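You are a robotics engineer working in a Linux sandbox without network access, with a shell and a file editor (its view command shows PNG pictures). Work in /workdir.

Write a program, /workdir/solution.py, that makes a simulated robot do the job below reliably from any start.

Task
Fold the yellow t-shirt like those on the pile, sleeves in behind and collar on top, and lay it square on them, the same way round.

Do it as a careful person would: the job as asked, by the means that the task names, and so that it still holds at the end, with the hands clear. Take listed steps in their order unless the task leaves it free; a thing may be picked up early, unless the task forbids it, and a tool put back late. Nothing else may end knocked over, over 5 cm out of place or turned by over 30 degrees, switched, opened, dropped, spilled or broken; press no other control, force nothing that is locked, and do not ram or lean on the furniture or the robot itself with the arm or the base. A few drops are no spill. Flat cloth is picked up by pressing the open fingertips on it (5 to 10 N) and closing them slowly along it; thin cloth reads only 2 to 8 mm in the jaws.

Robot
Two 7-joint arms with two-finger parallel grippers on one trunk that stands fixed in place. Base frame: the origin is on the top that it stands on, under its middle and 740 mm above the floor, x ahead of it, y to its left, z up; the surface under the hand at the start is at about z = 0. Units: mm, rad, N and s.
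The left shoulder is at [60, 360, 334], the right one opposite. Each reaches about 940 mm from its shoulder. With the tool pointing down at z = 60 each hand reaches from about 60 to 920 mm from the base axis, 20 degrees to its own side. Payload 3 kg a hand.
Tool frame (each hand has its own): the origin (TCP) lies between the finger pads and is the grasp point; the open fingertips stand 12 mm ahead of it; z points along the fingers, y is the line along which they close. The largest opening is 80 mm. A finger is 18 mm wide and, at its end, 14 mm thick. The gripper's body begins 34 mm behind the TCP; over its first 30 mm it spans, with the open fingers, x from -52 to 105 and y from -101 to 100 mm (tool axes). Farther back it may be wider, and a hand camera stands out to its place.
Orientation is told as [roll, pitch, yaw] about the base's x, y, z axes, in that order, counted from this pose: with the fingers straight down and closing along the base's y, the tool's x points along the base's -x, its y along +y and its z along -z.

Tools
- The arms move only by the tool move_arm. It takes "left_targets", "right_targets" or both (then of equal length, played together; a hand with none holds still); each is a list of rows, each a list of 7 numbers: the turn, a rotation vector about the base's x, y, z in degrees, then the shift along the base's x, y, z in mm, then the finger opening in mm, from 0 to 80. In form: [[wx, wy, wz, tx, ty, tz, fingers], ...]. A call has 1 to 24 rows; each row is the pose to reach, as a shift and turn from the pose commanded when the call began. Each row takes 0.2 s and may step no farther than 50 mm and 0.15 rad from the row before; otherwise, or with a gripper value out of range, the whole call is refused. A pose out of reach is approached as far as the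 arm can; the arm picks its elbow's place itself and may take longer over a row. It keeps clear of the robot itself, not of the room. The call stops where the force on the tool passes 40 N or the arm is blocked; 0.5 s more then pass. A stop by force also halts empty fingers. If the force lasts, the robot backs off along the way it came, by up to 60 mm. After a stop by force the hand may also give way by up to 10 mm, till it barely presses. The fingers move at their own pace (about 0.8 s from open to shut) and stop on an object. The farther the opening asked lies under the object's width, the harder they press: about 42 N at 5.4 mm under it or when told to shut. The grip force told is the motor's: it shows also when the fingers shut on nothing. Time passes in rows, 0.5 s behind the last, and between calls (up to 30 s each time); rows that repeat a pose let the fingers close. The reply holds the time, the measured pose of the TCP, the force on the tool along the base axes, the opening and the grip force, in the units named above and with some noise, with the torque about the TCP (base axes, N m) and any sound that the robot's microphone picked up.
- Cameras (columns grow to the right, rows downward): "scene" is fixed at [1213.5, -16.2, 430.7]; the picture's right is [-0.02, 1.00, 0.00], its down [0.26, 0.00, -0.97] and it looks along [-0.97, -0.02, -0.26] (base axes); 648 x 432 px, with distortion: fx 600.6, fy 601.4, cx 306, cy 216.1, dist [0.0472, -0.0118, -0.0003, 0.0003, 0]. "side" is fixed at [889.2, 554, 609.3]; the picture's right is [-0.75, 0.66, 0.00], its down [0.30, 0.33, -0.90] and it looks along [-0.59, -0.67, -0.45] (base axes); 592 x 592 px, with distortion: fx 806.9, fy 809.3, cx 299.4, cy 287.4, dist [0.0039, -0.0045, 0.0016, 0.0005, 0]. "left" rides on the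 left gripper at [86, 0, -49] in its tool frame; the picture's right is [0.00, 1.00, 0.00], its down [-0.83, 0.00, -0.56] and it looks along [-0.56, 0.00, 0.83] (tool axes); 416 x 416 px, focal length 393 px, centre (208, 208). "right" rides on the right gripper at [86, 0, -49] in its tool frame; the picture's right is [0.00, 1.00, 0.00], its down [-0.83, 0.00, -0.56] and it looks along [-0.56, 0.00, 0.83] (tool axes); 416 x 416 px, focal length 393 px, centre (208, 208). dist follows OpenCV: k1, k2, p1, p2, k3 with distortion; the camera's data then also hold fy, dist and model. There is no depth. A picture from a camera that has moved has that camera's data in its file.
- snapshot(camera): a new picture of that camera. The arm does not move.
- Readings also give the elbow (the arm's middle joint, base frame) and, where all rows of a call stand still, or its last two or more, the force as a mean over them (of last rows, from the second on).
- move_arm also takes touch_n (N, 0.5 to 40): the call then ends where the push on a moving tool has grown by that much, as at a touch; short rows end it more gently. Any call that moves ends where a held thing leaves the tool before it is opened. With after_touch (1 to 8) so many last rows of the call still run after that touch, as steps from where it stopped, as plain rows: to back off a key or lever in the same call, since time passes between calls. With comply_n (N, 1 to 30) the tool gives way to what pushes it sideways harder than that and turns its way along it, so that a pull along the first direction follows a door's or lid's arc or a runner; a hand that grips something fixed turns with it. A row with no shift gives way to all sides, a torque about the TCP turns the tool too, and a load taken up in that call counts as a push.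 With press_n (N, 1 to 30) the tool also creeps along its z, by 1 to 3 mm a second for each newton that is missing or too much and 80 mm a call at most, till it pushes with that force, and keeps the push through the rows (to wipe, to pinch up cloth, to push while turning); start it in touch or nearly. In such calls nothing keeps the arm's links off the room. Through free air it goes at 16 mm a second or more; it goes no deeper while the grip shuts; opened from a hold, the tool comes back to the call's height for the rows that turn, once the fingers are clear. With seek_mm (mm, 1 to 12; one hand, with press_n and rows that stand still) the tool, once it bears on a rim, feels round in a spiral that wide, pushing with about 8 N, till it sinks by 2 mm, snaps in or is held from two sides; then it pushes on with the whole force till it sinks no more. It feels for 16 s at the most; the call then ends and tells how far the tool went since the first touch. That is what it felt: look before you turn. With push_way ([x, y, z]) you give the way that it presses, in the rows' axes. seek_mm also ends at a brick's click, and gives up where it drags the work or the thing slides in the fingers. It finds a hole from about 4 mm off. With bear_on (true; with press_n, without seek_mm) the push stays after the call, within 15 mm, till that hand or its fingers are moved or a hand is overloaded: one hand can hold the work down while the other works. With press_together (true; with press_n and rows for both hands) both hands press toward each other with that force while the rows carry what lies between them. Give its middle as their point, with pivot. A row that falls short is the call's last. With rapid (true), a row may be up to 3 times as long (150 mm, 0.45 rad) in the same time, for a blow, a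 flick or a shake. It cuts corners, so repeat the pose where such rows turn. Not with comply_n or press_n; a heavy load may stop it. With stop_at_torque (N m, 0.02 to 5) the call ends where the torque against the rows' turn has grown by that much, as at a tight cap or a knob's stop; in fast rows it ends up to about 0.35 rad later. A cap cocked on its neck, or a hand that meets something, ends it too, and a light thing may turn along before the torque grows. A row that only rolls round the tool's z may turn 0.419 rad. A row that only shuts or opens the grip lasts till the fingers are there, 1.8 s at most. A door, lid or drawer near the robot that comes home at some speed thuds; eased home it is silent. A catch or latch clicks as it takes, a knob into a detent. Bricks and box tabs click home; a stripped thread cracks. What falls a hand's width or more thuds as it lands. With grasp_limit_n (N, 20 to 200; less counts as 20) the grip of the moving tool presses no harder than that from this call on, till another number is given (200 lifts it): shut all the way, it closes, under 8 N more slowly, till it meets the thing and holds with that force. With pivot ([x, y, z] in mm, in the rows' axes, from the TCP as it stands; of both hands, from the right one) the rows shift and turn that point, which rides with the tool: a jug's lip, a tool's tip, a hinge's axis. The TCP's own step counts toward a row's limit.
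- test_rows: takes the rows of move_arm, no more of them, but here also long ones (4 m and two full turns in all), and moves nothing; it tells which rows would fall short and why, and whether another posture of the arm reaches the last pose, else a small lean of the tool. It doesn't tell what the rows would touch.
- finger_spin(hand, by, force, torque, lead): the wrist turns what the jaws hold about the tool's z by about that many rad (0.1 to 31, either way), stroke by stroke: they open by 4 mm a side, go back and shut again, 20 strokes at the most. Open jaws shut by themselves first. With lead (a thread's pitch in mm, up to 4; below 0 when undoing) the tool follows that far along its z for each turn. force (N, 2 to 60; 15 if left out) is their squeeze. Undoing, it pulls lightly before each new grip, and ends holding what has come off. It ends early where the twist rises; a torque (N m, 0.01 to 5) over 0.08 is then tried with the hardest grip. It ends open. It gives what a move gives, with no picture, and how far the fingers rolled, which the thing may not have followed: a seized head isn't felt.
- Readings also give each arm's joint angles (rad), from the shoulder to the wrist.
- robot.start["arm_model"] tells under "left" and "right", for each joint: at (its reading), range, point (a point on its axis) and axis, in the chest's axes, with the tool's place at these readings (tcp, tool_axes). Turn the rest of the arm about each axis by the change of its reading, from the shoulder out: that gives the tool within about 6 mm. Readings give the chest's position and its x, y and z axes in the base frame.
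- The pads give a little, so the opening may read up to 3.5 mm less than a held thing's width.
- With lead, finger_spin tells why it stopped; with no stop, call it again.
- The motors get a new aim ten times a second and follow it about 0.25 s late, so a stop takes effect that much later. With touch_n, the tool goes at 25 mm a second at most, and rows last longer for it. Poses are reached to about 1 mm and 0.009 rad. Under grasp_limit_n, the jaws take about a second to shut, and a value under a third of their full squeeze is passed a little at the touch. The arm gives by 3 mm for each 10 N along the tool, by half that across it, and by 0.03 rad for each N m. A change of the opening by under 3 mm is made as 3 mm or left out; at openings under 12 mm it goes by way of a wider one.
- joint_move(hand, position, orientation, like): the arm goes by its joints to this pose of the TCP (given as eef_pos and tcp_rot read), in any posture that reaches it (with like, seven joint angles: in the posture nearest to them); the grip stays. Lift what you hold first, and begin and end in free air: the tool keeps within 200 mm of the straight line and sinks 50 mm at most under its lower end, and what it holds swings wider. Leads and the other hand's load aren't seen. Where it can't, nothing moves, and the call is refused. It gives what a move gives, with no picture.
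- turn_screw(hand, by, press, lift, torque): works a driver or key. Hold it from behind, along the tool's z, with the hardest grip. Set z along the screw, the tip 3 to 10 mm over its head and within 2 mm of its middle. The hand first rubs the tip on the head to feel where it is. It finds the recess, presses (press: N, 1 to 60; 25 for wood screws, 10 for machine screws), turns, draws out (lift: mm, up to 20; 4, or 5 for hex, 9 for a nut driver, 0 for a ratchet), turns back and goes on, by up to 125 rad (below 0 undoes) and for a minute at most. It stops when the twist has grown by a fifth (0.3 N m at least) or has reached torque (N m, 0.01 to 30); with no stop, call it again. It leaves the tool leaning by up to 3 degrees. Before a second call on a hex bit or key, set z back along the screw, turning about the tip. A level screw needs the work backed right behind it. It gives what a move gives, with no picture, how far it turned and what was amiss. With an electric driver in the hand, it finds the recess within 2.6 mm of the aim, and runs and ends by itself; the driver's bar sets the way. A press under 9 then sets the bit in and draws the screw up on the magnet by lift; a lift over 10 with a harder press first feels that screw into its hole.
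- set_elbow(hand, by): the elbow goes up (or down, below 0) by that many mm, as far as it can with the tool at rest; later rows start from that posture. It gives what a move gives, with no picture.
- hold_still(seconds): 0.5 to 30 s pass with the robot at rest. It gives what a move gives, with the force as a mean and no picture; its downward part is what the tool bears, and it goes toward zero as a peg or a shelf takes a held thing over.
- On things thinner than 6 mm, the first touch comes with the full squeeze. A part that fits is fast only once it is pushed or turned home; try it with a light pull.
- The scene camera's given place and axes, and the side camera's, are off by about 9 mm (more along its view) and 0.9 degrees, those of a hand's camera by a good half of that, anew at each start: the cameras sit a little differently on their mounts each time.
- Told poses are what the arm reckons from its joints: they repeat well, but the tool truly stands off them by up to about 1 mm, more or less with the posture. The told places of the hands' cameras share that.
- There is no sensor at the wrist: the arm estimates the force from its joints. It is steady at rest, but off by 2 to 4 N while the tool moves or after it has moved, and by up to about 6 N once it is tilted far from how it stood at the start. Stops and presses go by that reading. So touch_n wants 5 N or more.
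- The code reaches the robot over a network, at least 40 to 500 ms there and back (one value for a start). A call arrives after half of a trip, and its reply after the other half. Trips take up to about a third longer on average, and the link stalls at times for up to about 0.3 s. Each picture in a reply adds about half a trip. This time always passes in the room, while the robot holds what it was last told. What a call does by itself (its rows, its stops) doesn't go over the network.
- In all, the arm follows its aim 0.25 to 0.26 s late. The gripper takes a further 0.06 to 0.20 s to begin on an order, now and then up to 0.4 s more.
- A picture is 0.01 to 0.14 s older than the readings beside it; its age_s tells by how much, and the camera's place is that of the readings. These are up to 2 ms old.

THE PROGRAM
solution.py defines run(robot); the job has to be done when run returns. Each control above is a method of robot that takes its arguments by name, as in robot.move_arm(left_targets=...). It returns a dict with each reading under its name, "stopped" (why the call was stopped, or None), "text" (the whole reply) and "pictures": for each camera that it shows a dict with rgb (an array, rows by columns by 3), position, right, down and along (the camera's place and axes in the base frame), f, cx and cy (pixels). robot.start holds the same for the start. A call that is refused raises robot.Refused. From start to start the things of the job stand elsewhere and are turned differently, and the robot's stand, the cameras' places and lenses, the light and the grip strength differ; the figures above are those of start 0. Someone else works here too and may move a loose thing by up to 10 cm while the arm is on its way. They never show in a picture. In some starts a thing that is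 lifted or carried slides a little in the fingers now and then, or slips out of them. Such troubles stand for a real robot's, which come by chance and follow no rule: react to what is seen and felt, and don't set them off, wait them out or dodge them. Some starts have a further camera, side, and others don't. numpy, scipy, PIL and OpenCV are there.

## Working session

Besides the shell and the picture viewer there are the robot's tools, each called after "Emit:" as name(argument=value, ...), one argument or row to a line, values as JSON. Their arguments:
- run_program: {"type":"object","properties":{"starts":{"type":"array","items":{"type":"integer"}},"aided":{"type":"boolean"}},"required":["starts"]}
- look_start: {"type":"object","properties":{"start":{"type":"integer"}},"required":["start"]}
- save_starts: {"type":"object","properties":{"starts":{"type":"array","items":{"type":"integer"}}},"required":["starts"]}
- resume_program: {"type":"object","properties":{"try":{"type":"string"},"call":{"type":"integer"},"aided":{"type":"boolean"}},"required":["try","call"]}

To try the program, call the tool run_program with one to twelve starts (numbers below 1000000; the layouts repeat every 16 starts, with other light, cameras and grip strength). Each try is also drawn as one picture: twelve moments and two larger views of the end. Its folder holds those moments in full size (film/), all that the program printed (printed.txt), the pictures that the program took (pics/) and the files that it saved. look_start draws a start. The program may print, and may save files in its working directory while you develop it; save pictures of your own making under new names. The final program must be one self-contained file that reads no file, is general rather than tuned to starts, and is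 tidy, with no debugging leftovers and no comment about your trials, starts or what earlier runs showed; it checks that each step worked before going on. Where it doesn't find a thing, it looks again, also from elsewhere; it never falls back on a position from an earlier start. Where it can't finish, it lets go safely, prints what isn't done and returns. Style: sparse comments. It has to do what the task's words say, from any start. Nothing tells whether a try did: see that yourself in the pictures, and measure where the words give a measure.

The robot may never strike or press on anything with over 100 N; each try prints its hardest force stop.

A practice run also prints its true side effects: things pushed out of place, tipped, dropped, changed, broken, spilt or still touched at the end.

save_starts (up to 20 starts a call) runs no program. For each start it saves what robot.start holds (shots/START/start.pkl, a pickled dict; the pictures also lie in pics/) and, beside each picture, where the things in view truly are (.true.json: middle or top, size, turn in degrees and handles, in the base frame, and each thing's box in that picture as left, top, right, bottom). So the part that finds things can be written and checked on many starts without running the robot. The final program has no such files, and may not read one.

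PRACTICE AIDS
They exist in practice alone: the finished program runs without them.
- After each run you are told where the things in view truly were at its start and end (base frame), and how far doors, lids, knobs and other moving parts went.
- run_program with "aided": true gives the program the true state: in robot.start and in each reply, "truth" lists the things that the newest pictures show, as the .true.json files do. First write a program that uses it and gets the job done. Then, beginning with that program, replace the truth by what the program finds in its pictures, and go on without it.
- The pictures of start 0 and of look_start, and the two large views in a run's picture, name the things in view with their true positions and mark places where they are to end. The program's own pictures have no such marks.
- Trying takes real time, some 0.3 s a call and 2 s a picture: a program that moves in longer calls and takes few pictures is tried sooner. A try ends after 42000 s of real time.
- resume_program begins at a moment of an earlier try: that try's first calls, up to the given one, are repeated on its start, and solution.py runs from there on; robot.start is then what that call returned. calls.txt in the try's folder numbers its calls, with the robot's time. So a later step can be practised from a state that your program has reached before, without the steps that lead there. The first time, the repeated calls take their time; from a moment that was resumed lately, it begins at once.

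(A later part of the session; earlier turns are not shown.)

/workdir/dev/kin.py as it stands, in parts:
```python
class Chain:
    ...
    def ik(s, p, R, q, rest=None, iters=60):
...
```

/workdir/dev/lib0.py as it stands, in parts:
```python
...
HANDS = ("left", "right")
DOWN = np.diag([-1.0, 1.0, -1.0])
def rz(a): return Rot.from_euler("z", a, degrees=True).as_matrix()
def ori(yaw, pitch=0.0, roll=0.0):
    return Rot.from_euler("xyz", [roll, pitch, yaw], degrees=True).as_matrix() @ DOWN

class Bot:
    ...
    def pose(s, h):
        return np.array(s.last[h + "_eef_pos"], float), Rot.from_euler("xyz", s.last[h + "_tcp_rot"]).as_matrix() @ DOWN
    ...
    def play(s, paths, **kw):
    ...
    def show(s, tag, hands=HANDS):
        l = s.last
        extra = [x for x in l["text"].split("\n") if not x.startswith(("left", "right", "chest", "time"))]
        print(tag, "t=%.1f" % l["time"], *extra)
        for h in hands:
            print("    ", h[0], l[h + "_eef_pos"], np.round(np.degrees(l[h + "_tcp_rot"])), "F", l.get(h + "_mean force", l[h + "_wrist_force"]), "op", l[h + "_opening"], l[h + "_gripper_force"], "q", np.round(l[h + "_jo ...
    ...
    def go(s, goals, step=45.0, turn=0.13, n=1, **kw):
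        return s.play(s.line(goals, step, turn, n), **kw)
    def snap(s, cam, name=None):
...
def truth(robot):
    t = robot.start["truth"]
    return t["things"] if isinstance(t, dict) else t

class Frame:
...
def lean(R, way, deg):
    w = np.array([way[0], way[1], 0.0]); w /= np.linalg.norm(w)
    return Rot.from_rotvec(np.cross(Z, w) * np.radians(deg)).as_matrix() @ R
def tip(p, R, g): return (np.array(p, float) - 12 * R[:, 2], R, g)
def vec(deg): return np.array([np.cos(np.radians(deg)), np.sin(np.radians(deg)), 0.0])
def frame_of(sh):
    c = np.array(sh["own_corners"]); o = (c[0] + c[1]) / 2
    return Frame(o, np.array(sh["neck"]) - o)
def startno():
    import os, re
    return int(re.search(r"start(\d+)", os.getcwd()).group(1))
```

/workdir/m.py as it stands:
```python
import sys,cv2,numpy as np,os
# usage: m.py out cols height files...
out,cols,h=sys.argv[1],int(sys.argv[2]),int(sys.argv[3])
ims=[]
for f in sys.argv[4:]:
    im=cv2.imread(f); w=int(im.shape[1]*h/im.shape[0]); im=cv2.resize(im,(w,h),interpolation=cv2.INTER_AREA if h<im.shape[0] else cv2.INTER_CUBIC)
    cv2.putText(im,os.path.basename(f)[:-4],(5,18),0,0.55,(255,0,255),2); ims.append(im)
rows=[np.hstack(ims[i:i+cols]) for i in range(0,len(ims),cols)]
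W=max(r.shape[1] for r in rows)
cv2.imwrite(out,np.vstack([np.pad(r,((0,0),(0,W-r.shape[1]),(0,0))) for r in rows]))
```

```bash
cd /workdir; cat > dev/ops.py <<'E'

REST = np.array([0, 0, 1, 0, 1, 0, 0.])
PARK = {"left": np.array([430, 400, 340.]), "right": np.array([430, -400, 340.])}
def posture(b, h, p, R, q7=None):
    c = b.ch[h]; best = None
    sh = c.point[0]; a = np.arctan2(p[1] - sh[1], p[0] - sh[0]) * c.axis[0][2]
    for s7 in ((-2.6, -0.8, 1.0) if q7 is None else (q7,)):
        q, e = c.ik(p, R, [a, 0.2, 0, 2.2, 0, 0.8, s7], REST, 40)
        cost = e + 0.1 * abs(q[6] - (-0.8 if q7 is None else q7))
        if best is None or cost < best[0]: best = (cost, q, e)
    return best[1], best[2]
def fly(b, h, p, R, q7=None):
    p = np.array(p, float)
    q, e = posture(b, h, p, R, q7)
    t = time.time()
    b.last = b.r.joint_move(hand=h, position=[float(x) for x in p], orientation=[float(x) for x in Rot.from_matrix(R @ DOWN).as_euler("xyz")], like=[float(x) for x in q])
    b.show(f"fly {time.time()-t:.0f}s ik {e:.1f} {np.round(q,1)}", [h])
def park(b, h): fly(b, h, PARK[h], ori(0))
def cam_pose(target, dist, yaw, tilt=0.0):
    R = ori(yaw, 34.3 - tilt)
    along = R @ np.array([-0.564, 0, 0.826])
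    return np.array(target, float) - along * dist - R @ np.array([86, 0, -49.]), R
def look(b, h, target, name, dist=540, yaw=0, tilt=0, also=()):
    fly(b, h, *cam_pose(target, dist, yaw, tilt))
    b.snap(h, name)
    for c in also: b.snap(c, name)
def setup(robot):
    b = Bot(robot); b.ch = {h: Chain(robot.start, h) for h in HANDS}
    tr = truth(robot)
    b.shirt = [t for t in tr if "yellow" in t["name"]][0]
    piles = sorted([t for t in tr if "folded" in t["name"]], key=lambda t: -t["centre"][2])
    b.pile = Frame(piles[0]["centre"], vec(piles[0]["yaw"] + 90)) if piles else None
    return b
def pinch(b, G, z0=8, press=7):
    # G: hand -> dict(E, n, yaw, w, m, roll)
    for h, g in G.items():
        g["R"] = lean(ori(g["yaw"]), g["n"], g["roll"])
        if "side" in g: g["R"] = lean(g["R"], *g["side"])
        g["c0"] = g["E"] - g["n"] * (g["m"] - g["w"] / 2); g["c1"] = g["E"] - g["n"] * (g["m"] - g.get("t", 2))
        fly(b, h, *tip(g["c0"] + Z * 150, g["R"], 0)[:2], g.get("q7"))
    b.go({h: (None, None, g["w"]) for h, g in G.items()}, n=1)
    b.go({h: tip(g["c0"] + Z * z0, g["R"], g["w"]) for h, g in G.items()})
    paths = {}
    for h, g in G.items():
        k = max(int((x["w"] - 2) / 4.5) for x in G.values())
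        paths[h] = [tip(g["c0"] + Z * z0, g["R"], g["w"])] * 4
        for i in range(1, k + 1):
            paths[h].append(tip(g["c0"] + (g["c1"] - g["c0"]) * i / k + Z * z0, g["R"], g["w"] * (1 - i / k)))
        paths[h] += [paths[h][-1]]
    b.play(paths, press_n=press)

def side_fold(b, F, sgn, var):
    sleeve, hem = ("left", "right") if sgn > 0 else ("right", "left")
    spec = {hem: ((28, 150), 0.0, 10), sleeve: ((var.get("su", 278), 225 - (278 - var.get("su", 278)) * 0.617), 31.7, 20)}
    G = {}
    for h, ((u, v), a, out) in spec.items():
        G[h] = dict(E=F(u, sgn * v), n=vec(F.yaw + sgn * (90 + a)), yaw=F.yaw + sgn * a, w=var["w"], m=var["m"], roll=var["roll"], a=a, out=out)
    pinch(b, G)
    paths = {}
    N = 12
    for h, g in G.items():
        q = g["c1"][:2] - F.o; u0, v0 = q @ F.d, sgn * (q @ F.n)
        v1 = 2 * 88 - v0 + 5
        L = (v0 - v1) / 2
        paths[h] = []
        for i in range(1, N + 1):
            t = i / N
            yaw = g["yaw"] - 2 * sgn * g["a"] * t
            n = vec(F.yaw + sgn * (90 + g["a"] * (1 - 2 * t)))
            R = lean(ori(yaw), n, g["roll"] * (1 - t) - g["out"] * t)
            z = 3 + 0.85 * L * np.sin(np.pi * t) + (var["h"] - 3) * t
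            paths[h].append(tip(F(u0, sgn * ((v0 + v1) / 2 + L * np.cos(np.pi * t)), z), R, 0))
    if b.play(paths): raise RuntimeError("fold stopped")
    out = {}
    for h, g in G.items():
        p, R, _ = paths[h][-1]; n = vec(F.yaw + sgn * (90 - g["a"]))
        c = p + 12 * R[:, 2]
        R0 = ori(g["yaw"] - 2 * sgn * g["a"])
        steps = var["rel"]
        out[h] = [tip(c - n * a + Z * z, lean(R0, n, -g["out"] * k), w) for a, z, k, w in steps]
    b.play(out)
    park(b, sleeve); park(b, hem)

def half_fold(b, F, var):
    if var["two"]:
        G = {"left": dict(E=F(0, var["v"]), yaw=F.yaw - 90, side=(F.n, var["apart"])), "right": dict(E=F(0, -var["v"]), yaw=F.yaw + 90, side=(-F.n, var["apart"]))}
    else:
        G = {"right": dict(E=F(0, 0), yaw=F.yaw + 90)}
    for g in G.values(): g.update(n=vec(F.yaw + 180), w=var["w"], m=var["m"], roll=var["roll"])
    pinch(b, G, z0=14 if var["two"] else 9)
    for h in G: b.snap(h, "hp")
    paths = {}; N = 20
    for h, g in G.items():
        q = g["c1"][:2] - F.o; u0, v0 = q @ F.d, q @ F.n
        u1 = var["end"] - u0; L = (u1 - u0) / 2
        paths[h] = []
        for i in range(1, N + 1):
            t = i / N
            R = lean(g["R"], F.d, (g["roll"] + 20) * t)
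            z = 3 + 0.8 * L * np.sin(np.pi * t) + 22 * t
            paths[h].append(tip(F((u0 + u1) / 2 - L * np.cos(np.pi * t), v0, z), R, 0))
    if b.play({h: v[:12] for h, v in paths.items()}): raise RuntimeError("half fold stopped")
    b.snap("side", "hmid"); b.snap("scene", "hmid")
    if b.play({h: v[12:] for h, v in paths.items()}): raise RuntimeError("half fold stopped")
    b.snap("side", "hend")
    out = {}
    for h in G:
        p, R, _ = paths[h][-1]
        out[h] = [(p + F(a, 0) - F(0, 0) + Z * z, R, 30) for a, z in [(0, 2), (8, 2), (18, 2), (28, 4), (38, 20), (40, 60), (40, 100), (40, 140)]]
    b.play(out)
    for h in G: park(b, h)

def carry(b, F, P, h, var):
    # F: origin at the neck's middle
    other = "left" if h == "right" else "right"
    g = dict(E=F(0, 0), n=vec(F.yaw), yaw=F.yaw - 90, w=var["w"], m=var["m"], roll=var["roll"], t=5)
    g["q7"] = 1.5
    fly(b, other, *cam_pose(F(-170, 0, 90), 380, F.yaw - 90, 62))
    pinch(b, {h: g}, z0=var.get("z0", 20), press=var.get("press", 8))
    b.snap(h, "cp"); b.snap(other, "cp")
    L = 195 - var["m"]
    path = []
    for i in range(1, 11):
        t = i / 10 * np.pi / 2
        path.append(tip(F(-var["m"] - L * (1 - np.cos(t)) * 0.9, 0, 3 + (L + 15) * np.sin(t)), lean(g["R"], F.d, -g["roll"] * i / 10), 0))
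    p, R, _ = path[-1]
    path += [(p + Z * 35, R, 0), (p + Z * 70, R, 0)]
    if b.play({h: path}): raise RuntimeError("lift stopped")
    b.snap(other, "chang"); b.snap("side", "chang"); b.snap("scene", "chang")
    fly(b, other, *cam_pose(P(0, 0, 100), 420, P.yaw - 90, 62)) if False else None
    p0 = b.pose(h)[0] + 12 * b.pose(h)[1][:, 2]
    turn = 180 + (P.yaw - F.yaw + 180) % 360 - 180
    s0 = -100 - 5
    p1 = P(s0, 0, 41 + L + 20)
    path = []; N = int(abs(turn) / 7.5) + 1
    for i in range(1, N + 1):
        t = i / N
        path.append(tip(p0 + (p1 - p0) * t, lean(ori(g["yaw"] + turn * t), P.d, 25 * t), 0))
    if b.play({h: path}): raise RuntimeError("turn stopped")
    fly(b, other, *cam_pose(P(0, 0, 100), 430, P.yaw - 90, 58))
    b.snap(other, "cover"); b.snap("side", "cover")
    path = []; N = 14
    s1 = 100 - var["m"] + 5
    for i in range(1, N + 1):
        t = i / N
        path.append(tip(P(s0 + (s1 - s0) * np.sin(t * np.pi / 2), 0, 41 + 22 + (L - 2) * (0.75 * np.cos(t * np.pi / 2) + 0.25 * (1 - np.sin(t * np.pi / 2)))), lean(ori(g["yaw"] + turn), P.d, 25 + 5 * t), 0))
    if b.play({h: path[:7]}): raise RuntimeError("lay stopped")
    b.snap(other, "clay1")
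    if b.play({h: path[7:]}): raise RuntimeError("lay stopped")
    b.snap(other, "clay2")
    p, R, _ = path[-1]
    d = np.r_[P.d, 0]
    b.play({h: [(p + d * a + Z * z, R, w) for a, z, w in [(3, 3, 20), (8, 6, 36), (16, 6, 36), (28, 6, 36), (40, 6, 36), (55, 6, 36), (70, 15, 36), (80, 50, 36), (80, 90, 36), (80, 130, 36)]]})
    b.snap(other, "cdone")
    park(b, other)
    look(b, h, P(0, 0, 50), "final", 420, 0, 0, ("side",))
E
cat > dev/e3.py <<'E'

def drag(b, F, h, goal, goal_yaw, press, at=215):
    turn = (goal_yaw - F.yaw + 180) % 360 - 180
    yaw = -turn / 2 + (30 if h == "right" else -30)
    c = F(at, 0)
    fly(b, h, *tip(c + Z * 150, ori(yaw), 0)[:2])
    b.go({h: tip(c + Z * 8, ori(yaw), 80)})
    b.go({h: (None, None, 80)}, n=4, press_n=press)
    p, R = b.pose(h)
    b.go({h: (np.array([*goal, p[2]]), rz(turn) @ R, 80)}, step=14, turn=0.1, press_n=press)
    b.go({h: (b.pose(h)[0] + Z * 150, None, 80)})

def run(robot):
    b = setup(robot)
    F = frame_of(b.shirt)
    n = startno()
    if n % 16 != 6:
        park(b, "left"); park(b, "right")
        drag(b, F, "right", (400, -20), 0, 4 if n < 16 else 8)
        park(b, "right")
        look(b, "left", (380, 0, 0), "drag", also=("side",))
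        return
    k = n // 16
    rel1 = [(0, 0, 1, 30), (6, 2, 1, 30), (14, 8, 1, 30), (22, 25, 1, 30), (30, 60, 1, 30), (30, 100, 1, 30), (30, 140, 1, 30)]
    rel2 = [(6, 0, 0.7, 18), (14, -2, 0.35, 30), (22, -4, 0, 30), (34, -4, 0, 30), (46, -4, 0, 30), (58, -4, 0, 30), (66, 10, 0, 30), (66, 50, 0, 30), (66, 95, 0, 30), (66, 140, 0, 30)]
    S = [dict(w=30, m=20, roll=3, h=20, rel=rel1), dict(w=30, m=20, roll=3, h=18, rel=rel2)][k % 2]
    H = [dict(two=0, w=36, m=25, roll=3, end=390), dict(two=1, v=66, apart=3, w=40, m=28, roll=4, end=390)][(k // 2) % 2]
    C = [dict(w=50, m=35, roll=6), dict(w=70, m=48, roll=4)][(k // 4 + k) % 2]
    park(b, "left"); park(b, "right")
    side_fold(b, F, 1, S)
    look(b, "left", F(200, 0), "f1")
    c = np.array(b.shirt["own_corners"])
    hem, sl = c[0][:2], c[3][:2]
    ang = np.arctan2(*(sl - hem)[::-1]) - np.arctan2(-80, 306)
    d = np.array([np.cos(ang), np.sin(ang)])
    F = Frame(hem + 150 * np.array([-d[1], d[0]]), d)
    park(b, "left")
    side_fold(b, F, -1, S)
    look(b, "left", F(200, 0), "f2", also=("scene",))
    F = Frame(np.array(b.shirt["neck"][:2]) - 385 * F.d, F.d)
    park(b, "left")
    half_fold(b, F, H)
    look(b, "left", F(280, 0), "f3", 420, also=("scene",))
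    park(b, "left")
    F = Frame(np.array(b.shirt["neck"][:2]), F.d)
    carry(b, F, b.pile, "right", C)
E
cat dev/lib0.py dev/kin.py dev/ops.py dev/e3.py > solution.py
```

```text
(no output)
```

Emit:
run_program(
  starts=[6,22,38,54,0,8,16,24],
  aided=true,
)

```text
start 6: the program ran to its end; ended at 144 s after 69 calls; force stops 0; side effects: none; picture: runs/006_start6/film.png
truly, at the start (base frame, mm): yellow t-shirt middle [431.0, 19.0, 2.0], its own corners (two of the hem, then the upper outer ends) [[265.0, -174.0, 2.0], [197.0, 119.0, 3.0], [477.0, 266.0, 3.0], [581.0, -182.0, 3.0]], the middle of its top edge [606.0, 60.0, 2.0], 100% lying open; folded t-shirt middle [391.0, -389.0, 30.0], turned -77.0 degrees; folded t-shirt middle [395.0, -379.0, 10.0], turned -79.0 degrees
truly, at the end (base frame, mm): yellow t-shirt middle [345.0, -332.0, 41.0], its own corners (two of the hem, then the upper outer ends) [[371.0, -404.0, 88.0], [393.0, -412.0, 71.0], [374.0, -277.0, 15.0], [266.0, -286.0, 10.0]], the middle of its top edge [296.0, -213.0, 2.0], 32% lying open; folded t-shirt middle [391.0, -389.0, 30.0], turned -77.0 degrees; folded t-shirt middle [395.0, -379.0, 10.0], turned -79.0 degrees
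, [491.0, -19.0, 8.0], [503.0, 90.0, 10.0]] [570.0, 49.0, 2.0] 272.0 0.23
snap chang scene [[512.0, 3.0, 180.0], [491.0, 3.0, 184.0], [491.0, -19.0, 8.0], [503.0, 90.0, 10.0]] [570.0, 49.0, 2.0] 272.0 0.23
play 24 rows 59s {} err {'r': 1} t=121.1
     r [298.7, -394.1, 232.4] [24.  3. 96.] F [0.6, 0.5, 0.1] op 3.2 32.2 q [ 2.4  0.8 -2.4  2.8  0.3  1.3 -2.1]
play 1 rows 12s {} err {'r': 1} t=122.1
     r [293.6, -410.8, 232.0] [ 25.  -0. 103.] F [-1.0, 0.7, 0.7] op 3.2 31.7 q [ 2.3  0.8 -2.4  2.9  0.3  1.3 -2.2]
fly 28s ik 0.0 [ 1.1 -0.1 -0.   2.4  0.2  0.5 -0.5] t=124.5
     l [330.8, -130.1, 317.5] [  0. -24. -77.] F [0.4, 1.4, -0.5] op 30.0 0.0 q [ 1.1 -0.1 -0.   2.4  0.2  0.5 -0.5]
snap cover left [[232.0, -371.0, 120.0], [245.0, -403.0, 160.0], [374.0, -277.0, 15.0], [265.0, -280.0, 9.0]] [299.0, -209.0, 2.0] 249.0 0.27
snap cover side [[232.0, -371.0, 120.0], [245.0, -403.0, 160.0], [374.0, -277.0, 15.0], [265.0, -280.0, 9.0]] [299.0, -209.0, 2.0] 249.0 0.27
play 7 rows 36s {} err {'r': 0} t=127.8
     r [414.8, -383.5, 169.1] [ 28.  -0. 103.] F [-0.2, 0.7, 2.1] op 3.2 32.6 q [ 1.9  0.1 -2.   2.5 -0.1  1.1 -1.8]
snap clay1 left [[306.0, -371.0, 113.0], [337.0, -392.0, 129.0], [375.0, -277.0, 15.0], [265.0, -284.0, 9.0]] [297.0, -211.0, 2.0] 191.0 0.27
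play 7 rows 34s {} err {'r': 1} t=130.8
     r [465.1, -371.5, 72.8] [ 30.   0. 103.] F [-0.7, 0.5, 0.6] op 3.2 32.0 q [ 2.2 -0.6 -2.3  2.3 -0.6  1.1 -1.3]
snap clay2 left [[376.0, -396.0, 109.0], [402.0, -402.0, 91.0], [374.0, -277.0, 15.0], [266.0, -286.0, 10.0]] [296.0, -213.0, 2.0] 110.0 0.3
play 10 rows 22s {} err {'r': 1} t=134.2
     r [542.8, -354.6, 204.1] [ 30.   0. 103.] F [0.0, -0.4, -0.9] op 36.2 0.0 q [ 2.3 -0.5 -2.2  2.  -0.4  1.5 -1.4]
snap cdone left [[371.0, -404.0, 88.0], [393.0, -412.0, 71.0], [374.0, -277.0, 15.0], [266.0, -286.0, 10.0]] [296.0, -213.0, 2.0] 99.0 0.32
fly 2s ik 0.0 [-0.1 -0.6  0.   2.6 -0.   1.1 -0.1] t=137.8
     l [429.7, 400.1, 339.6] [ 0. -0.  0.] F [-0.6, 3.2, 0.5] op 30.0 0.1 q [-0.1 -0.6 -0.   2.6 -0.   1.1 -0.1]
fly 3s ik 0.0 [-0.1 -0.2  0.   2.1 -0.   1.8 -0.1] t=142.6
     r [434.4, -388.9, 381.3] [ 0. 34.  0.] F [-0.7, 0.3, -0.4] op 36.2 0.1 q [-0.  -0.2 -0.1  2.1 -0.   1.8 -0. ]
snap final right [[371.0, -404.0, 88.0], [393.0, -412.0, 71.0], [374.0, -277.0, 15.0], [266.0, -286.0, 10.0]] [296.0, -213.0, 2.0] 99.0 0.32
snap final side [[371.0, -404.0, 88.0], [393.0, -412.0, 71.0], [374.0, -277.0, 15.0], [266.0, -286.0, 10.0]] [296.0, -213.0, 2.0] 99.0 0.32

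start 22: the program ran to its end; ended at 131 s after 68 calls; force stops 0; side effects: none; picture: runs/006_start22/film.png
truly, at the start (base frame, mm): yellow t-shirt middle [431.0, 19.0, 2.0], its own corners (two of the hem, then the upper outer ends) [[265.0, -174.0, 2.0], [197.0, 119.0, 3.0], [477.0, 266.0, 3.0], [581.0, -182.0, 3.0]], the middle of its top edge [606.0, 60.0, 2.0], 100% lying open; folded t-shirt middle [391.0, -388.0, 30.0], turned -77.0 degrees; folded t-shirt middle [395.0, -379.0, 10.0], turned -79.0 degrees
truly, at the end (base frame, mm): yellow t-shirt middle [342.0, -335.0, 40.0], its own corners (two of the hem, then the upper outer ends) [[368.0, -413.0, 83.0], [441.0, -387.0, 65.0], [362.0, -271.0, 12.0], [254.0, -302.0, 17.0]], the middle of its top edge [278.0, -217.0, 2.0], 33% lying open; folded t-shirt middle [391.0, -388.0, 30.0], turned -77.0 degrees; folded t-shirt middle [395.0, -379.0, 10.0], turned -79.0 degrees
18.0, 219.0], [501.0, -20.0, 6.0], [482.0, 90.0, 18.0]] [567.0, 57.0, 2.0] 259.0 0.23
snap chang side [[456.0, 58.0, 159.0], [424.0, 18.0, 219.0], [501.0, -20.0, 6.0], [482.0, 90.0, 18.0]] [567.0, 57.0, 2.0] 258.0 0.23
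snap chang scene [[456.0, 58.0, 159.0], [424.0, 18.0, 219.0], [501.0, -20.0, 6.0], [482.0, 90.0, 18.0]] [567.0, 57.0, 2.0] 258.0 0.23
play 24 rows 59s {} err {'r': 1} t=111.4
     r [294.0, -411.5, 219.7] [ 25.   0. 103.] F [2.2, -2.8, -2.4] op 3.6 36.7 q [ 1.1 -1.4 -1.2  2.8 -0.9  1.9 -1. ]
fly 26s ik 0.0 [ 1.1 -0.1 -0.   2.4  0.2  0.5 -0.5] t=114.3
     l [331.1, -127.6, 317.5] [ -0. -23. -77.] F [1.3, -0.7, 0.3] op 30.0 0.0 q [ 1.1 -0.1 -0.   2.4  0.2  0.5 -0.5]
snap cover left [[223.0, -389.0, 129.0], [281.0, -411.0, 199.0], [362.0, -271.0, 12.0], [253.0, -298.0, 16.0]] [281.0, -212.0, 2.0] 237.0 0.27
snap cover side [[223.0, -389.0, 129.0], [281.0, -411.0, 199.0], [362.0, -271.0, 12.0], [253.0, -298.0, 16.0]] [281.0, -212.0, 2.0] 237.0 0.27
play 7 rows 26s {} err {'r': 1} t=116.9
     r [405.5, -384.6, 160.7] [ 28.  -0. 103.] F [0.0, -1.4, -0.6] op 3.6 37.0 q [ 1.6 -1.3 -1.5  2.4 -1.1  1.8 -0.9]
snap clay1 left [[309.0, -400.0, 115.0], [387.0, -392.0, 150.0], [362.0, -271.0, 12.0], [254.0, -300.0, 16.0]] [280.0, -214.0, 2.0] 182.0 0.28
play 7 rows 28s {} err {'r': 0} t=119.3
     r [452.2, -374.0, 73.2] [ 30.  -0. 103.] F [0.7, -1.9, -0.6] op 3.6 36.7 q [ 1.8 -1.4 -1.7  2.3 -1.2  1.7 -0.9]
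snap clay2 left [[369.0, -412.0, 90.0], [439.0, -383.0, 65.0], [362.0, -271.0, 12.0], [254.0, -303.0, 18.0]] [278.0, -217.0, 2.0] 93.0 0.31
play 10 rows 22s {} err {'r': 1} t=122.5
     r [530.5, -355.5, 204.1] [ 30.  -0. 103.] F [-1.6, -2.0, -0.5] op 35.7 0.0 q [ 2.  -1.3 -1.5  2.  -1.   1.9 -1. ]
snap cdone left [[368.0, -413.0, 83.0], [441.0, -387.0, 65.0], [362.0, -271.0, 12.0], [254.0, -302.0, 17.0]] [278.0, -217.0, 2.0] 88.0 0.33
fly 2s ik 0.0 [-0.1 -0.6  0.   2.6  0.   1.1 -0.1] t=126.4
     l [430.6, 399.4, 340.2] [ 0. -0.  0.] F [0.3, -1.5, 0.4] op 30.0 0.0 q [-0.1 -0.6 -0.   2.6 -0.   1.1 -0.1]
fly 3s ik 0.0 [-0.1 -0.2  0.   2.1 -0.   1.8 -0.1] t=130.6
     r [433.9, -387.9, 380.5] [ 0. 34.  0.] F [1.3, -0.9, -0.2] op 35.7 0.1 q [-0.  -0.2 -0.   2.1 -0.   1.8 -0.1]
snap final right [[368.0, -413.0, 83.0], [441.0, -387.0, 65.0], [362.0, -271.0, 12.0], [254.0, -302.0, 17.0]] [278.0, -217.0, 2.0] 88.0 0.33
snap final side [[368.0, -413.0, 83.0], [441.0, -387.0, 65.0], [362.0, -271.0, 12.0], [254.0, -302.0, 17.0]] [278.0, -217.0, 2.0] 88.0 0.33

start 38: the program ran to its end; ended at 136 s after 72 calls; force stops 0; side effects: none; picture: runs/006_start38/film.png
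truly, at the start (base frame, mm): yellow t-shirt middle [431.0, 19.0, 2.0], its own corners (two of the hem, then the upper outer ends) [[265.0, -174.0, 2.0], [197.0, 119.0, 3.0], [477.0, 266.0, 3.0], [581.0, -182.0, 3.0]], the middle of its top edge [606.0, 60.0, 2.0], 100% lying open; folded t-shirt middle [391.0, -389.0, 30.0], turned -77.0 degrees; folded t-shirt middle [395.0, -379.0, 10.0], turned -79.0 degrees
truly, at the end (base frame, mm): yellow t-shirt middle [397.0, -380.0, 65.0], its own corners (two of the hem, then the upper outer ends) [[439.0, -374.0, 71.0], [446.0, -409.0, 87.0], [382.0, -331.0, 92.0], [430.0, -411.0, 61.0]], the middle of its top edge [449.0, -372.0, 60.0], 20% lying open; folded t-shirt middle [391.0, -389.0, 30.0], turned -77.0 degrees; folded t-shirt middle [395.0, -379.0, 10.0], turned -79.0 degrees
8.0, 189.0]] [422.0, 16.0, 241.0] 264.0 0.12
snap chang scene [[444.0, 15.0, 233.0], [443.0, 34.0, 244.0], [446.0, -32.0, 174.0], [406.0, 57.0, 189.0]] [422.0, 16.0, 241.0] 264.0 0.12
play 24 rows 53s {} err {'r': 1} t=115.3
     r [298.5, -394.5, 232.4] [24.  2. 96.] F [-1.1, -0.6, -0.7] op 5.4 4.7 q [ 2.3  0.8 -2.4  2.8  0.3  1.3 -2.1]
play 1 rows 10s {} err {'r': 1} t=116.2
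     r [294.4, -411.2, 231.3] [ 25.  -0. 103.] F [1.1, 0.8, -1.7] op 5.4 4.2 q [ 2.3  0.8 -2.4  2.9  0.3  1.3 -2.2]
fly 25s ik 0.0 [ 1.1 -0.1 -0.   2.4  0.2  0.5 -0.5] t=119.1
     l [331.4, -128.6, 317.7] [  0. -24. -77.] F [0.6, -1.4, -1.0] op 29.6 0.1 q [ 1.1 -0.1 -0.   2.4  0.2  0.5 -0.5]
snap cover left [[270.0, -407.0, 208.0], [269.0, -425.0, 221.0], [265.0, -359.0, 149.0], [297.0, -452.0, 161.0]] [286.0, -412.0, 217.0] 238.0 0.11
snap cover side [[270.0, -408.0, 208.0], [268.0, -425.0, 221.0], [262.0, -360.0, 149.0], [298.0, -452.0, 161.0]] [286.0, -412.0, 217.0] 238.0 0.11
play 7 rows 25s {} err {'r': 1} t=121.9
     r [414.3, -383.7, 169.7] [ 28.   0. 103.] F [0.6, 0.4, -1.4] op 5.4 4.3 q [ 1.9  0.1 -1.9  2.5 -0.1  1.1 -1.8]
snap clay1 left [[393.0, -384.0, 150.0], [388.0, -407.0, 165.0], [352.0, -344.0, 104.0], [415.0, -420.0, 91.0]] [405.0, -385.0, 156.0] 178.0 0.15
play 7 rows 32s {} err {'r': 1} t=124.3
     r [464.7, -371.9, 73.0] [ 30.  -0. 103.] F [-0.3, -0.4, -1.8] op 5.4 5.0 q [ 2.2 -0.6 -2.3  2.3 -0.6  1.1 -1.4]
snap clay2 left [[435.0, -373.0, 67.0], [447.0, -409.0, 84.0], [384.0, -331.0, 91.0], [430.0, -411.0, 59.0]] [455.0, -372.0, 59.0] 108.0 0.19
play 10 rows 22s {} err {'r': 1} t=127.3
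     r [543.4, -353.9, 204.2] [ 30.   0. 103.] F [-0.2, -0.5, -2.1] op 36.4 0.0 q [ 2.3 -0.5 -2.2  2.  -0.4  1.5 -1.4]
snap cdone left [[439.0, -374.0, 71.0], [446.0, -409.0, 87.0], [382.0, -331.0, 92.0], [430.0, -411.0, 61.0]] [449.0, -372.0, 60.0] 112.0 0.2
fly 2s ik 0.0 [-0.1 -0.6  0.   2.6  0.   1.1 -0.1] t=130.5
     l [430.1, 401.1, 340.1] [-0.  0. -0.] F [0.1, -1.7, -0.4] op 29.6 0.0 q [-0.1 -0.6 -0.   2.6  0.   1.1 -0.1]
fly 3s ik 0.0 [-0.1 -0.2  0.   2.1 -0.   1.8 -0.1] t=135.2
     r [433.9, -388.6, 381.1] [ 0. 34. -0.] F [-0.6, 0.1, -0.5] op 36.4 0.0 q [-0.1 -0.2 -0.   2.1 -0.   1.8 -0.1]
snap final right [[439.0, -374.0, 71.0], [446.0, -409.0, 87.0], [382.0, -331.0, 92.0], [430.0, -411.0, 61.0]] [449.0, -372.0, 60.0] 112.0 0.2
snap final side [[439.0, -374.0, 71.0], [446.0, -409.0, 87.0], [382.0, -331.0, 92.0], [430.0, -411.0, 61.0]] [449.0, -372.0, 60.0] 112.0 0.2

start 54: the program ran to its end; ended at 141 s after 71 calls; force stops 0; side effects: none; picture: runs/006_start54/film.png
truly, at the start (base frame, mm): yellow t-shirt middle [431.0, 19.0, 2.0], its own corners (two of the hem, then the upper outer ends) [[265.0, -174.0, 2.0], [197.0, 119.0, 3.0], [477.0, 266.0, 3.0], [581.0, -182.0, 3.0]], the middle of its top edge [606.0, 60.0, 2.0], 100% lying open; folded t-shirt middle [391.0, -388.0, 30.0], turned -77.0 degrees; folded t-shirt middle [395.0, -379.0, 10.0], turned -79.0 degrees
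truly, at the end (base frame, mm): yellow t-shirt middle [346.0, -323.0, 41.0], its own corners (two of the hem, then the upper outer ends) [[354.0, -401.0, 96.0], [363.0, -442.0, 42.0], [388.0, -278.0, 21.0], [265.0, -279.0, 18.0]], the middle of its top edge [314.0, -197.0, 2.0], 32% lying open; folded t-shirt middle [391.0, -388.0, 30.0], turned -77.0 degrees; folded t-shirt middle [395.0, -379.0, 10.0], turned -79.0 degrees
73.0, 86.0, 159.0], [499.0, -35.0, 11.0], [490.0, 91.0, 13.0]] [575.0, 48.0, 2.0] 248.0 0.22
snap chang side [[459.0, 39.0, 161.0], [471.0, 88.0, 159.0], [499.0, -35.0, 11.0], [490.0, 91.0, 13.0]] [575.0, 48.0, 2.0] 248.0 0.22
snap chang scene [[459.0, 38.0, 161.0], [475.0, 87.0, 160.0], [499.0, -35.0, 10.0], [490.0, 91.0, 13.0]] [575.0, 48.0, 2.0] 248.0 0.22
play 24 rows 59s {} err {'r': 1} t=120.2
     r [294.4, -410.5, 218.6] [ 25.  -1. 103.] F [0.1, 2.9, -0.1] op 4.8 6.9 q [ 1.1 -1.4 -1.2  2.8 -0.9  1.9 -1. ]
fly 33s ik 0.0 [ 1.1 -0.1 -0.   2.4  0.2  0.5 -0.5] t=123.1
     l [331.5, -128.0, 317.3] [ -0. -24. -77.] F [-0.3, 0.7, 0.2] op 29.9 0.0 q [ 1.1 -0.1 -0.   2.4  0.2  0.5 -0.5]
snap cover left [[251.0, -399.0, 126.0], [255.0, -452.0, 108.0], [388.0, -277.0, 22.0], [264.0, -278.0, 16.0]] [315.0, -197.0, 2.0] 223.0 0.27
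snap cover side [[251.0, -399.0, 126.0], [255.0, -452.0, 108.0], [388.0, -277.0, 22.0], [264.0, -278.0, 16.0]] [315.0, -197.0, 2.0] 223.0 0.27
play 7 rows 30s {} err {'r': 0} t=126.0
     r [405.7, -384.9, 161.0] [ 28.   0. 103.] F [0.8, 1.5, 0.0] op 4.8 7.0 q [ 1.6 -1.3 -1.5  2.4 -1.1  1.8 -0.9]
snap clay1 left [[316.0, -396.0, 104.0], [348.0, -448.0, 67.0], [388.0, -278.0, 21.0], [265.0, -279.0, 18.0]] [314.0, -197.0, 2.0] 165.0 0.29
play 7 rows 25s {} err {'r': 1} t=128.4
     r [451.7, -373.7, 73.5] [ 30.  -0. 103.] F [0.5, 1.2, 0.0] op 4.8 6.7 q [ 1.8 -1.4 -1.7  2.3 -1.2  1.7 -0.9]
snap clay2 left [[357.0, -400.0, 96.0], [362.0, -441.0, 42.0], [388.0, -278.0, 21.0], [265.0, -279.0, 18.0]] [314.0, -197.0, 2.0] 112.0 0.32
play 10 rows 23s {} err {'r': 1} t=131.7
     r [530.7, -355.5, 203.9] [ 30.   0. 103.] F [1.2, 2.8, 0.1] op 35.6 0.1 q [ 2.  -1.3 -1.5  2.  -1.   1.9 -1. ]
snap cdone left [[354.0, -401.0, 96.0], [363.0, -442.0, 42.0], [388.0, -278.0, 21.0], [265.0, -279.0, 18.0]] [314.0, -197.0, 2.0] 112.0 0.32
fly 2s ik 0.0 [-0.1 -0.6  0.   2.6  0.   1.1 -0.1] t=135.6
     l [430.2, 400.0, 339.9] [ 0. -0. -0.] F [-0.4, 0.4, 0.1] op 29.9 0.0 q [-0.1 -0.6 -0.   2.6 -0.   1.1 -0.1]
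fly 3s ik 0.0 [-0.1 -0.2  0.   2.1 -0.   1.8 -0.1] t=139.8
     r [434.4, -387.7, 381.0] [ 0. 34.  0.] F [1.8, 1.6, -0.5] op 35.6 0.1 q [-0.  -0.2 -0.   2.1 -0.   1.8 -0.1]
snap final right [[354.0, -401.0, 96.0], [363.0, -442.0, 42.0], [388.0, -278.0, 21.0], [265.0, -279.0, 18.0]] [314.0, -197.0, 2.0] 112.0 0.32
snap final side [[354.0, -401.0, 96.0], [363.0, -442.0, 42.0], [388.0, -278.0, 21.0], [265.0, -279.0, 18.0]] [314.0, -197.0, 2.0] 112.0 0.32

start 0: the program ran to its end; ended at 18 s after 11 calls; force stops 0; side effects: none; picture: runs/006_start0/film.png
truly, at the start (base frame, mm): yellow t-shirt middle [302.0, -37.0, 2.0], its own corners (two of the hem, then the upper outer ends) [[298.0, -291.0, 2.0], [58.0, -109.0, 2.0], [180.0, 183.0, 3.0], [546.0, -95.0, 3.0]], the middle of its top edge [411.0, 107.0, 2.0], 100% lying open; folded t-shirt middle [476.0, -429.0, 30.0], turned -80.0 degrees; folded t-shirt middle [474.0, -425.0, 10.0], turned -82.0 degrees
truly, at the end (base frame, mm): yellow t-shirt middle [385.0, -13.0, 4.0], its own corners (two of the hem, then the upper outer ends) [[246.0, -215.0, 2.0], [169.0, 76.0, 2.0], [383.0, 212.0, 1.0], [567.0, -136.0, 2.0]], the middle of its top edge [540.0, 29.0, 9.0], 90% lying open; folded t-shirt middle [476.0, -429.0, 30.0], turned -80.0 degrees; folded t-shirt middle [474.0, -425.0, 10.0], turned -82.0 degrees
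fly 2s ik 0.0 [-0.1 -0.6  0.   2.6  0.   1.1 -0.1] t=2.2
     l [429.6, 400.3, 340.1] [ 0. -0.  0.] F [0.6, -1.1, 0.2] op 80.0 0.0 q [-0.1 -0.6 -0.   2.6 -0.   1.1 -0.1]
fly 1s ik 0.0 [-0.1 -0.6  0.   2.6  0.   1.1 -0.1] t=3.4
     r [429.6, -400.0, 340.0] [ 0. -0.  0.] F [1.9, 0.3, -0.3] op 80.0 0.0 q [-0.1 -0.6 -0.   2.6  0.   1.1 -0.1]
fly 2s ik 0.0 [ 0.9 -0.1  0.   2.7  0.   0.5 -0.1] t=5.8
     r [308.1, -28.6, 161.8] [-0.  0. 57.] F [0.4, -0.1, -0.7] op 80.0 0.1 q [ 0.9 -0.1  0.1  2.7  0.   0.5 -0.1]
play 4 rows 4s {} err {'r': 1} t=7.2
     r [308.0, -29.3, 20.2] [ 0.  0. 56.] F [0.9, -0.1, 0.3] op 80.0 0.1 q [ 0.9  0.4  0.   2.6 -0.1  0.1 -0. ]
play 4 rows 17s {'press_n': 4} err {'r': 5} t=8.7
     r [308.0, -28.6, 15.5] [ 0.  0. 56.] F [0.67, -0.05, 0.9] op 80.0 0.0 q [ 0.9  0.4  0.   2.6 -0.1  0.1 -0. ]
play 10 rows 37s {'press_n': 4} err {'r': 0} t=11.3
     r [400.2, -20.3, 15.4] [0. 0. 3.] F [-1.0, 0.4, 2.9] op 79.8 0.0 q [ 0.9  0.5 -0.1  2.4  0.2  0.3  0.6]
play 4 rows 16s {} err {'r': 1} t=12.8
     r [399.6, -20.7, 164.4] [0. 0. 3.] F [-0.2, 1.3, -0.1] op 80.0 0.1 q [ 1.   0.1 -0.2  2.5  0.   0.6  0.7]
fly 3s ik 0.0 [-0.1 -0.6  0.   2.6  0.   1.1 -0.1] t=15.5
     r [429.9, -399.9, 340.1] [0. 0. 0.] F [1.0, -0.6, 1.4] op 80.0 0.0 q [-0.1 -0.6 -0.   2.6 -0.   1.1 -0.1]
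fly 2s ik 0.0 [0.6 0.2 0.  1.6 0.4 1.9 0.7] t=18.0
     l [423.4, -0.1, 451.4] [ 0. 34. -0.] F [0.0, 2.0, -0.9] op 80.0 0.1 q [0.6 0.2 0.  1.6 0.3 1.9 0.7]
snap drag left [[246.0, -215.0, 2.0], [169.0, 76.0, 2.0], [383.0, 212.0, 1.0], [567.0, -136.0, 2.0]] [540.0, 29.0, 9.0] 28.0 0.9
snap drag side [[246.0, -215.0, 2.0], [169.0, 76.0, 2.0], [383.0, 212.0, 1.0], [567.0, -136.0, 2.0]] [540.0, 29.0, 9.0] 28.0 0.9

start 8: the program ran to its end; ended at 26 s after 12 calls; force stops 0; side effects: none; picture: runs/006_start8/film.png
truly, at the start (base frame, mm): yellow t-shirt middle [263.0, -52.0, 2.0], its own corners (two of the hem, then the upper outer ends) [[501.0, 38.0, 2.0], [420.0, -252.0, 3.0], [104.0, -246.0, 3.0], [228.0, 197.0, 3.0]], the middle of its top edge [90.0, -3.0, 2.0], 100% lying open; folded t-shirt middle [430.0, 268.0, 30.0], turned 84.0 degrees; folded t-shirt middle [425.0, 264.0, 10.0], turned 81.0 degrees
truly, at the end (base frame, mm): yellow t-shirt middle [393.0, -5.0, 7.0], its own corners (two of the hem, then the upper outer ends) [[384.0, -234.0, 2.0], [184.0, -99.0, 3.0], [300.0, 191.0, 1.0], [589.0, 16.0, 3.0]], the middle of its top edge [440.0, 124.0, 1.0], 76% lying open
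fly 1s ik 0.0 [-0.1 -0.6  0.   2.6  0.   1.1 -0.1] t=2.0
     l [429.7, 399.9, 340.1] [ 0. -0. -0.] F [0.4, 1.0, 0.0] op 80.0 0.1 q [-0.1 -0.6 -0.   2.6 -0.   1.1 -0.1]
fly 1s ik 0.0 [-0.1 -0.6  0.   2.6  0.   1.1 -0.1] t=3.9
     r [429.5, -399.9, 340.0] [ 0. -0.  0.] F [-0.7, 0.4, -0.1] op 80.0 0.0 q [-0.1 -0.6 -0.   2.6 -0.   1.1 -0.1]
fly 2s ik 0.0 [ 1.  -0.2 -0.   2.8  0.   0.5 -0.9] t=6.6
     r [253.4, -48.7, 162.4] [ -0.   0. 112.] F [-1.7, 1.2, 0.3] op 80.0 0.0 q [ 1.  -0.2  0.   2.8  0.   0.5 -0.9]
play 4 rows 3s {} err {'r': 1} t=8.2
     r [254.0, -49.3, 20.0] [  0.   0. 112.] F [-1.7, 1.2, 2.3] op 80.0 0.0 q [ 1.   0.3  0.   2.8 -0.1  0.  -0.9]
play 4 rows 7s {'press_n': 4} err {'r': 3} t=9.8
     r [253.2, -49.6, 17.5] [ -0.   0. 112.] F [-1.58, 1.36, 2.07] op 80.0 0.0 q [ 1.   0.3  0.   2.8 -0.1  0.  -0.9]
play 24 rows 69s {'press_n': 4} err {'r': 2} t=15.3
     r [374.9, -25.0, 15.2] [  0.   0. -24.] F [-4.3, -0.6, 4.2] op 80.0 0.0 q [ 1.3  0.5 -0.3  2.4  0.6  0.3  0.8]
play 5 rows 24s {'press_n': 4} err {'r': 2} t=17.1
     r [400.5, -19.5, 15.2] [ -0.   0. -52.] F [-3.7, 1.9, 4.2] op 80.0 0.1 q [ 1.3  0.6 -0.4  2.4  0.7  0.4  1.2]
play 4 rows 15s {} err {'r': 1} t=18.6
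     r [399.8, -19.6, 164.1] [ -0.   0. -52.] F [-1.4, 1.9, -0.3] op 80.0 0.2 q [ 1.6  0.1 -0.8  2.5  0.2  0.6  1.6]
fly 3s ik 0.0 [-0.1 -0.6  0.   2.6  0.   1.1 -0.1] t=22.5
     r [429.9, -400.1, 340.3] [ 0.  0. -0.] F [-0.3, 1.5, -0.3] op 80.0 0.0 q [-0.1 -0.6 -0.   2.6 -0.   1.1 -0.1]
fly 2s ik 0.0 [0.6 0.2 0.  1.6 0.4 1.9 0.7] t=25.1
     l [423.1, -0.4, 451.6] [-0. 34. -0.] F [-0.6, 0.8, -0.9] op 80.0 0.0 q [0.6 0.2 0.1 1.6 0.4 1.9 0.7]
snap drag left [[384.0, -234.0, 2.0], [184.0, -99.0, 3.0], [300.0, 191.0, 1.0], [589.0, 16.0, 3.0]] [440.0, 124.0, 1.0] 34.0 0.76
snap drag side [[384.0, -234.0, 2.0], [184.0, -99.0, 3.0], [300.0, 191.0, 1.0], [589.0, 16.0, 3.0]] [440.0, 124.0, 1.0] 34.0 0.76

start 16: the program ran to its end; ended at 21 s after 11 calls; force stops 0; side effects: none; picture: runs/006_start16/film.png
truly, at the start (base frame, mm): yellow t-shirt middle [302.0, -37.0, 2.0], its own corners (two of the hem, then the upper outer ends) [[298.0, -291.0, 2.0], [58.0, -109.0, 2.0], [180.0, 183.0, 3.0], [546.0, -95.0, 3.0]], the middle of its top edge [411.0, 107.0, 2.0], 100% lying open; folded t-shirt middle [476.0, -429.0, 30.0], turned -80.0 degrees; folded t-shirt middle [474.0, -425.0, 10.0], turned -82.0 degrees
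truly, at the end (base frame, mm): yellow t-shirt middle [385.0, -13.0, 5.0], its own corners (two of the hem, then the upper outer ends) [[244.0, -213.0, 2.0], [169.0, 79.0, 2.0], [380.0, 210.0, 3.0], [567.0, -140.0, 1.0]], the middle of its top edge [539.0, 31.0, 14.0], 90% lying open; folded t-shirt middle [476.0, -429.0, 30.0], turned -80.0 degrees; folded t-shirt middle [474.0, -425.0, 10.0], turned -82.0 degrees
fly 2s ik 0.0 [-0.1 -0.6  0.   2.6  0.   1.1 -0.1] t=2.4
     l [429.9, 399.8, 339.7] [ 0. -0. -0.] F [1.1, -1.3, 3.0] op 80.0 0.1 q [-0.1 -0.6 -0.   2.6 -0.   1.1 -0.1]
fly 1s ik 0.0 [-0.1 -0.6  0.   2.6  0.   1.1 -0.1] t=4.3
     r [429.5, -400.3, 339.8] [ 0. -0.  0.] F [0.3, 0.9, 1.2] op 80.0 0.1 q [-0.1 -0.6 -0.   2.6 -0.   1.1 -0.1]
fly 2s ik 0.0 [ 0.9 -0.1  0.   2.7  0.   0.5 -0.1] t=6.9
     r [307.2, -28.5, 161.9] [-0. -0. 56.] F [-0.7, -0.5, 1.9] op 80.0 0.1 q [ 0.9 -0.1  0.1  2.7  0.   0.5 -0.1]
play 4 rows 4s {} err {'r': 1} t=8.5
     r [309.0, -28.5, 19.7] [ 0.  0. 56.] F [-0.9, 0.5, 1.0] op 80.0 0.0 q [ 0.9  0.4  0.   2.6 -0.1  0.1 -0. ]
play 4 rows 15s {'press_n': 8} err {'r': 5} t=10.0
     r [309.0, -28.9, 15.1] [ 0.  0. 56.] F [0.5, -0.23, 2.44] op 80.0 0.0 q [ 0.9  0.4  0.   2.6 -0.1  0.1 -0. ]
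play 10 rows 38s {'press_n': 8} err {'r': 0} t=12.8
     r [400.0, -19.7, 14.9] [0. 0. 4.] F [-2.5, 1.0, 8.2] op 80.0 0.1 q [ 0.9  0.5 -0.1  2.4  0.2  0.3  0.5]
play 4 rows 16s {} err {'r': 3} t=14.3
     r [399.6, -20.7, 161.9] [0. 0. 4.] F [1.7, 1.4, 0.0] op 80.0 0.0 q [ 1.   0.1 -0.2  2.5  0.   0.6  0.7]
fly 4s ik 0.0 [-0.1 -0.6  0.   2.6  0.   1.1 -0.1] t=17.2
     r [429.4, -400.1, 339.5] [-0. -0.  0.] F [-0.5, 0.4, 1.1] op 80.0 0.0 q [-0.1 -0.6 -0.   2.6 -0.   1.1 -0.1]
fly 2s ik 0.0 [0.6 0.2 0.  1.6 0.4 1.9 0.7] t=20.0
     l [423.3, -0.5, 450.8] [ 0. 34.  0.] F [1.6, 2.4, 1.7] op 80.0 0.0 q [0.6 0.2 0.1 1.6 0.3 1.9 0.7]
snap drag left [[244.0, -213.0, 2.0], [169.0, 79.0, 2.0], [380.0, 210.0, 3.0], [567.0, -140.0, 1.0]] [539.0, 31.0, 14.0] 30.0 0.9
snap drag side [[244.0, -213.0, 2.0], [169.0, 79.0, 2.0], [380.0, 210.0, 3.0], [567.0, -140.0, 1.0]] [539.0, 31.0, 14.0] 30.0 0.9

start 24: the program ran to its end; ended at 24 s after 12 calls; force stops 0; side effects: none; picture: runs/006_start24/film.png
truly, at the start (base frame, mm): yellow t-shirt middle [263.0, -52.0, 2.0], its own corners (two of the hem, then the upper outer ends) [[501.0, 38.0, 2.0], [420.0, -252.0, 3.0], [104.0, -246.0, 3.0], [228.0, 197.0, 3.0]], the middle of its top edge [90.0, -3.0, 2.0], 100% lying open; folded t-shirt middle [430.0, 268.0, 30.0], turned 84.0 degrees; folded t-shirt middle [425.0, 264.0, 10.0], turned 81.0 degrees
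truly, at the end (base frame, mm): yellow t-shirt middle [392.0, -24.0, 6.0], its own corners (two of the hem, then the upper outer ends) [[339.0, -250.0, 4.0], [164.0, -6.0, 2.0], [354.0, 182.0, 2.0], [572.0, -145.0, 2.0]], the middle of its top edge [502.0, 81.0, 2.0], 82% lying open
fly 1s ik 0.0 [-0.1 -0.6  0.   2.6  0.   1.1 -0.1] t=1.6
     l [429.4, 400.6, 339.8] [0. 0. 0.] F [-0.1, -0.1, 1.9] op 79.9 0.2 q [-0.1 -0.6 -0.   2.6 -0.   1.1 -0.1]
fly 1s ik 0.0 [-0.1 -0.6  0.   2.6  0.   1.1 -0.1] t=3.1
     r [429.9, -399.8, 340.2] [ 0. -0.  0.] F [1.2, -0.1, 0.3] op 79.9 0.0 q [-0.1 -0.6 -0.   2.6 -0.   1.1 -0.1]
fly 2s ik 0.0 [ 1.  -0.2 -0.   2.8  0.   0.5 -0.9] t=5.8
     r [253.5, -48.3, 162.3] [ -0.   0. 112.] F [0.8, -0.6, -0.3] op 79.9 0.0 q [ 1.  -0.2  0.   2.8  0.   0.5 -0.9]
play 4 rows 3s {} err {'r': 1} t=7.3
     r [253.2, -50.2, 19.6] [  0.   0. 112.] F [0.5, -0.9, 0.3] op 79.9 0.1 q [ 1.   0.3  0.   2.8 -0.1  0.  -0.9]
play 4 rows 14s {'press_n': 8} err {'r': 5} t=8.7
     r [253.6, -49.1, 14.8] [  0.   0. 112.] F [0.35, -1.41, 4.79] op 79.9 0.0 q [ 1.   0.3  0.   2.8 -0.1  0.  -0.9]
play 24 rows 72s {'press_n': 8} err {'r': 0} t=14.2
     r [374.5, -25.2, 14.7] [  0.  -0. -24.] F [-1.3, -0.8, 8.6] op 79.9 0.0 q [ 1.3  0.5 -0.4  2.4  0.7  0.3  0.8]
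play 5 rows 19s {'press_n': 8} err {'r': 0} t=15.8
     r [399.7, -19.9, 14.7] [  0.  -0. -52.] F [-1.3, -1.2, 7.7] op 79.9 0.0 q [ 1.3  0.6 -0.4  2.4  0.7  0.3  1.2]
play 4 rows 11s {} err {'r': 2} t=17.2
     r [399.5, -20.5, 162.3] [  0.  -0. -52.] F [0.4, 0.2, -0.9] op 79.9 0.1 q [ 1.7  0.1 -0.9  2.5  0.2  0.6  1.6]
fly 3s ik 0.0 [-0.1 -0.6  0.   2.6  0.   1.1 -0.1] t=20.9
     r [430.1, -400.3, 340.1] [-0. -0.  0.] F [0.7, -0.2, -0.1] op 79.9 0.2 q [-0.1 -0.6 -0.   2.6 -0.   1.1 -0.1]
fly 2s ik 0.0 [0.6 0.2 0.  1.6 0.4 1.9 0.7] t=23.6
     l [422.9, -0.3, 450.9] [-0. 34. -0.] F [1.6, 3.4, 0.2] op 79.9 0.1 q [0.6 0.2 0.1 1.6 0.4 1.9 0.7]
snap drag left [[339.0, -250.0, 4.0], [164.0, -6.0, 2.0], [354.0, 182.0, 2.0], [572.0, -145.0, 2.0]] [502.0, 81.0, 2.0] 31.0 0.82
snap drag side [[339.0, -250.0, 4.0], [164.0, -6.0, 2.0], [354.0, 182.0, 2.0], [572.0, -145.0, 2.0]] [502.0, 81.0, 2.0] 31.0 0.82
```

```bash
cd /workdir; ls -la --time-style=full-iso runs/006_start*/{solution.py,printed.txt} | awk '{print $7,$9}' | tr '\n' ' '; python3 m.py view/a.png 5 380 runs/006_start{6,22,38,54}/{f2_left,f3_left,cp_left,chang_left,final_right}.png; python3 m.py view/b.png 4 380 runs/006_start{0,16,8,24}/drag_left.png
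```

```text
02:02:46.579060689 runs/006_start0/printed.txt 02:01:20.855271494 runs/006_start0/solution.py 02:02:45.951060663 runs/006_start16/printed.txt 02:01:17.917594423 runs/006_start16/solution.py 02:12:08.035723854 runs/006_start22/printed.txt 02:01:19.729929799 runs/006_start22/solution.py 02:03:50.906385139 runs/006_start24/printed.txt 02:01:39.827237904 runs/006_start24/solution.py 02:12:24.873016766 runs/006_start38/printed.txt 02:01:20.481706677 runs/006_start38/solution.py 02:12:55.309745097 runs/006_start54/printed.txt 02:01:20.358168699 runs/006_start54/solution.py 02:12:57.244780381 runs/006_start6/printed.txt 02:01:38.522879851 runs/006_start6/solution.py 02:03:30.660613018 runs/006_start8/printed.txt 02:01:20.208733812 runs/006_start8/solution.py 
```

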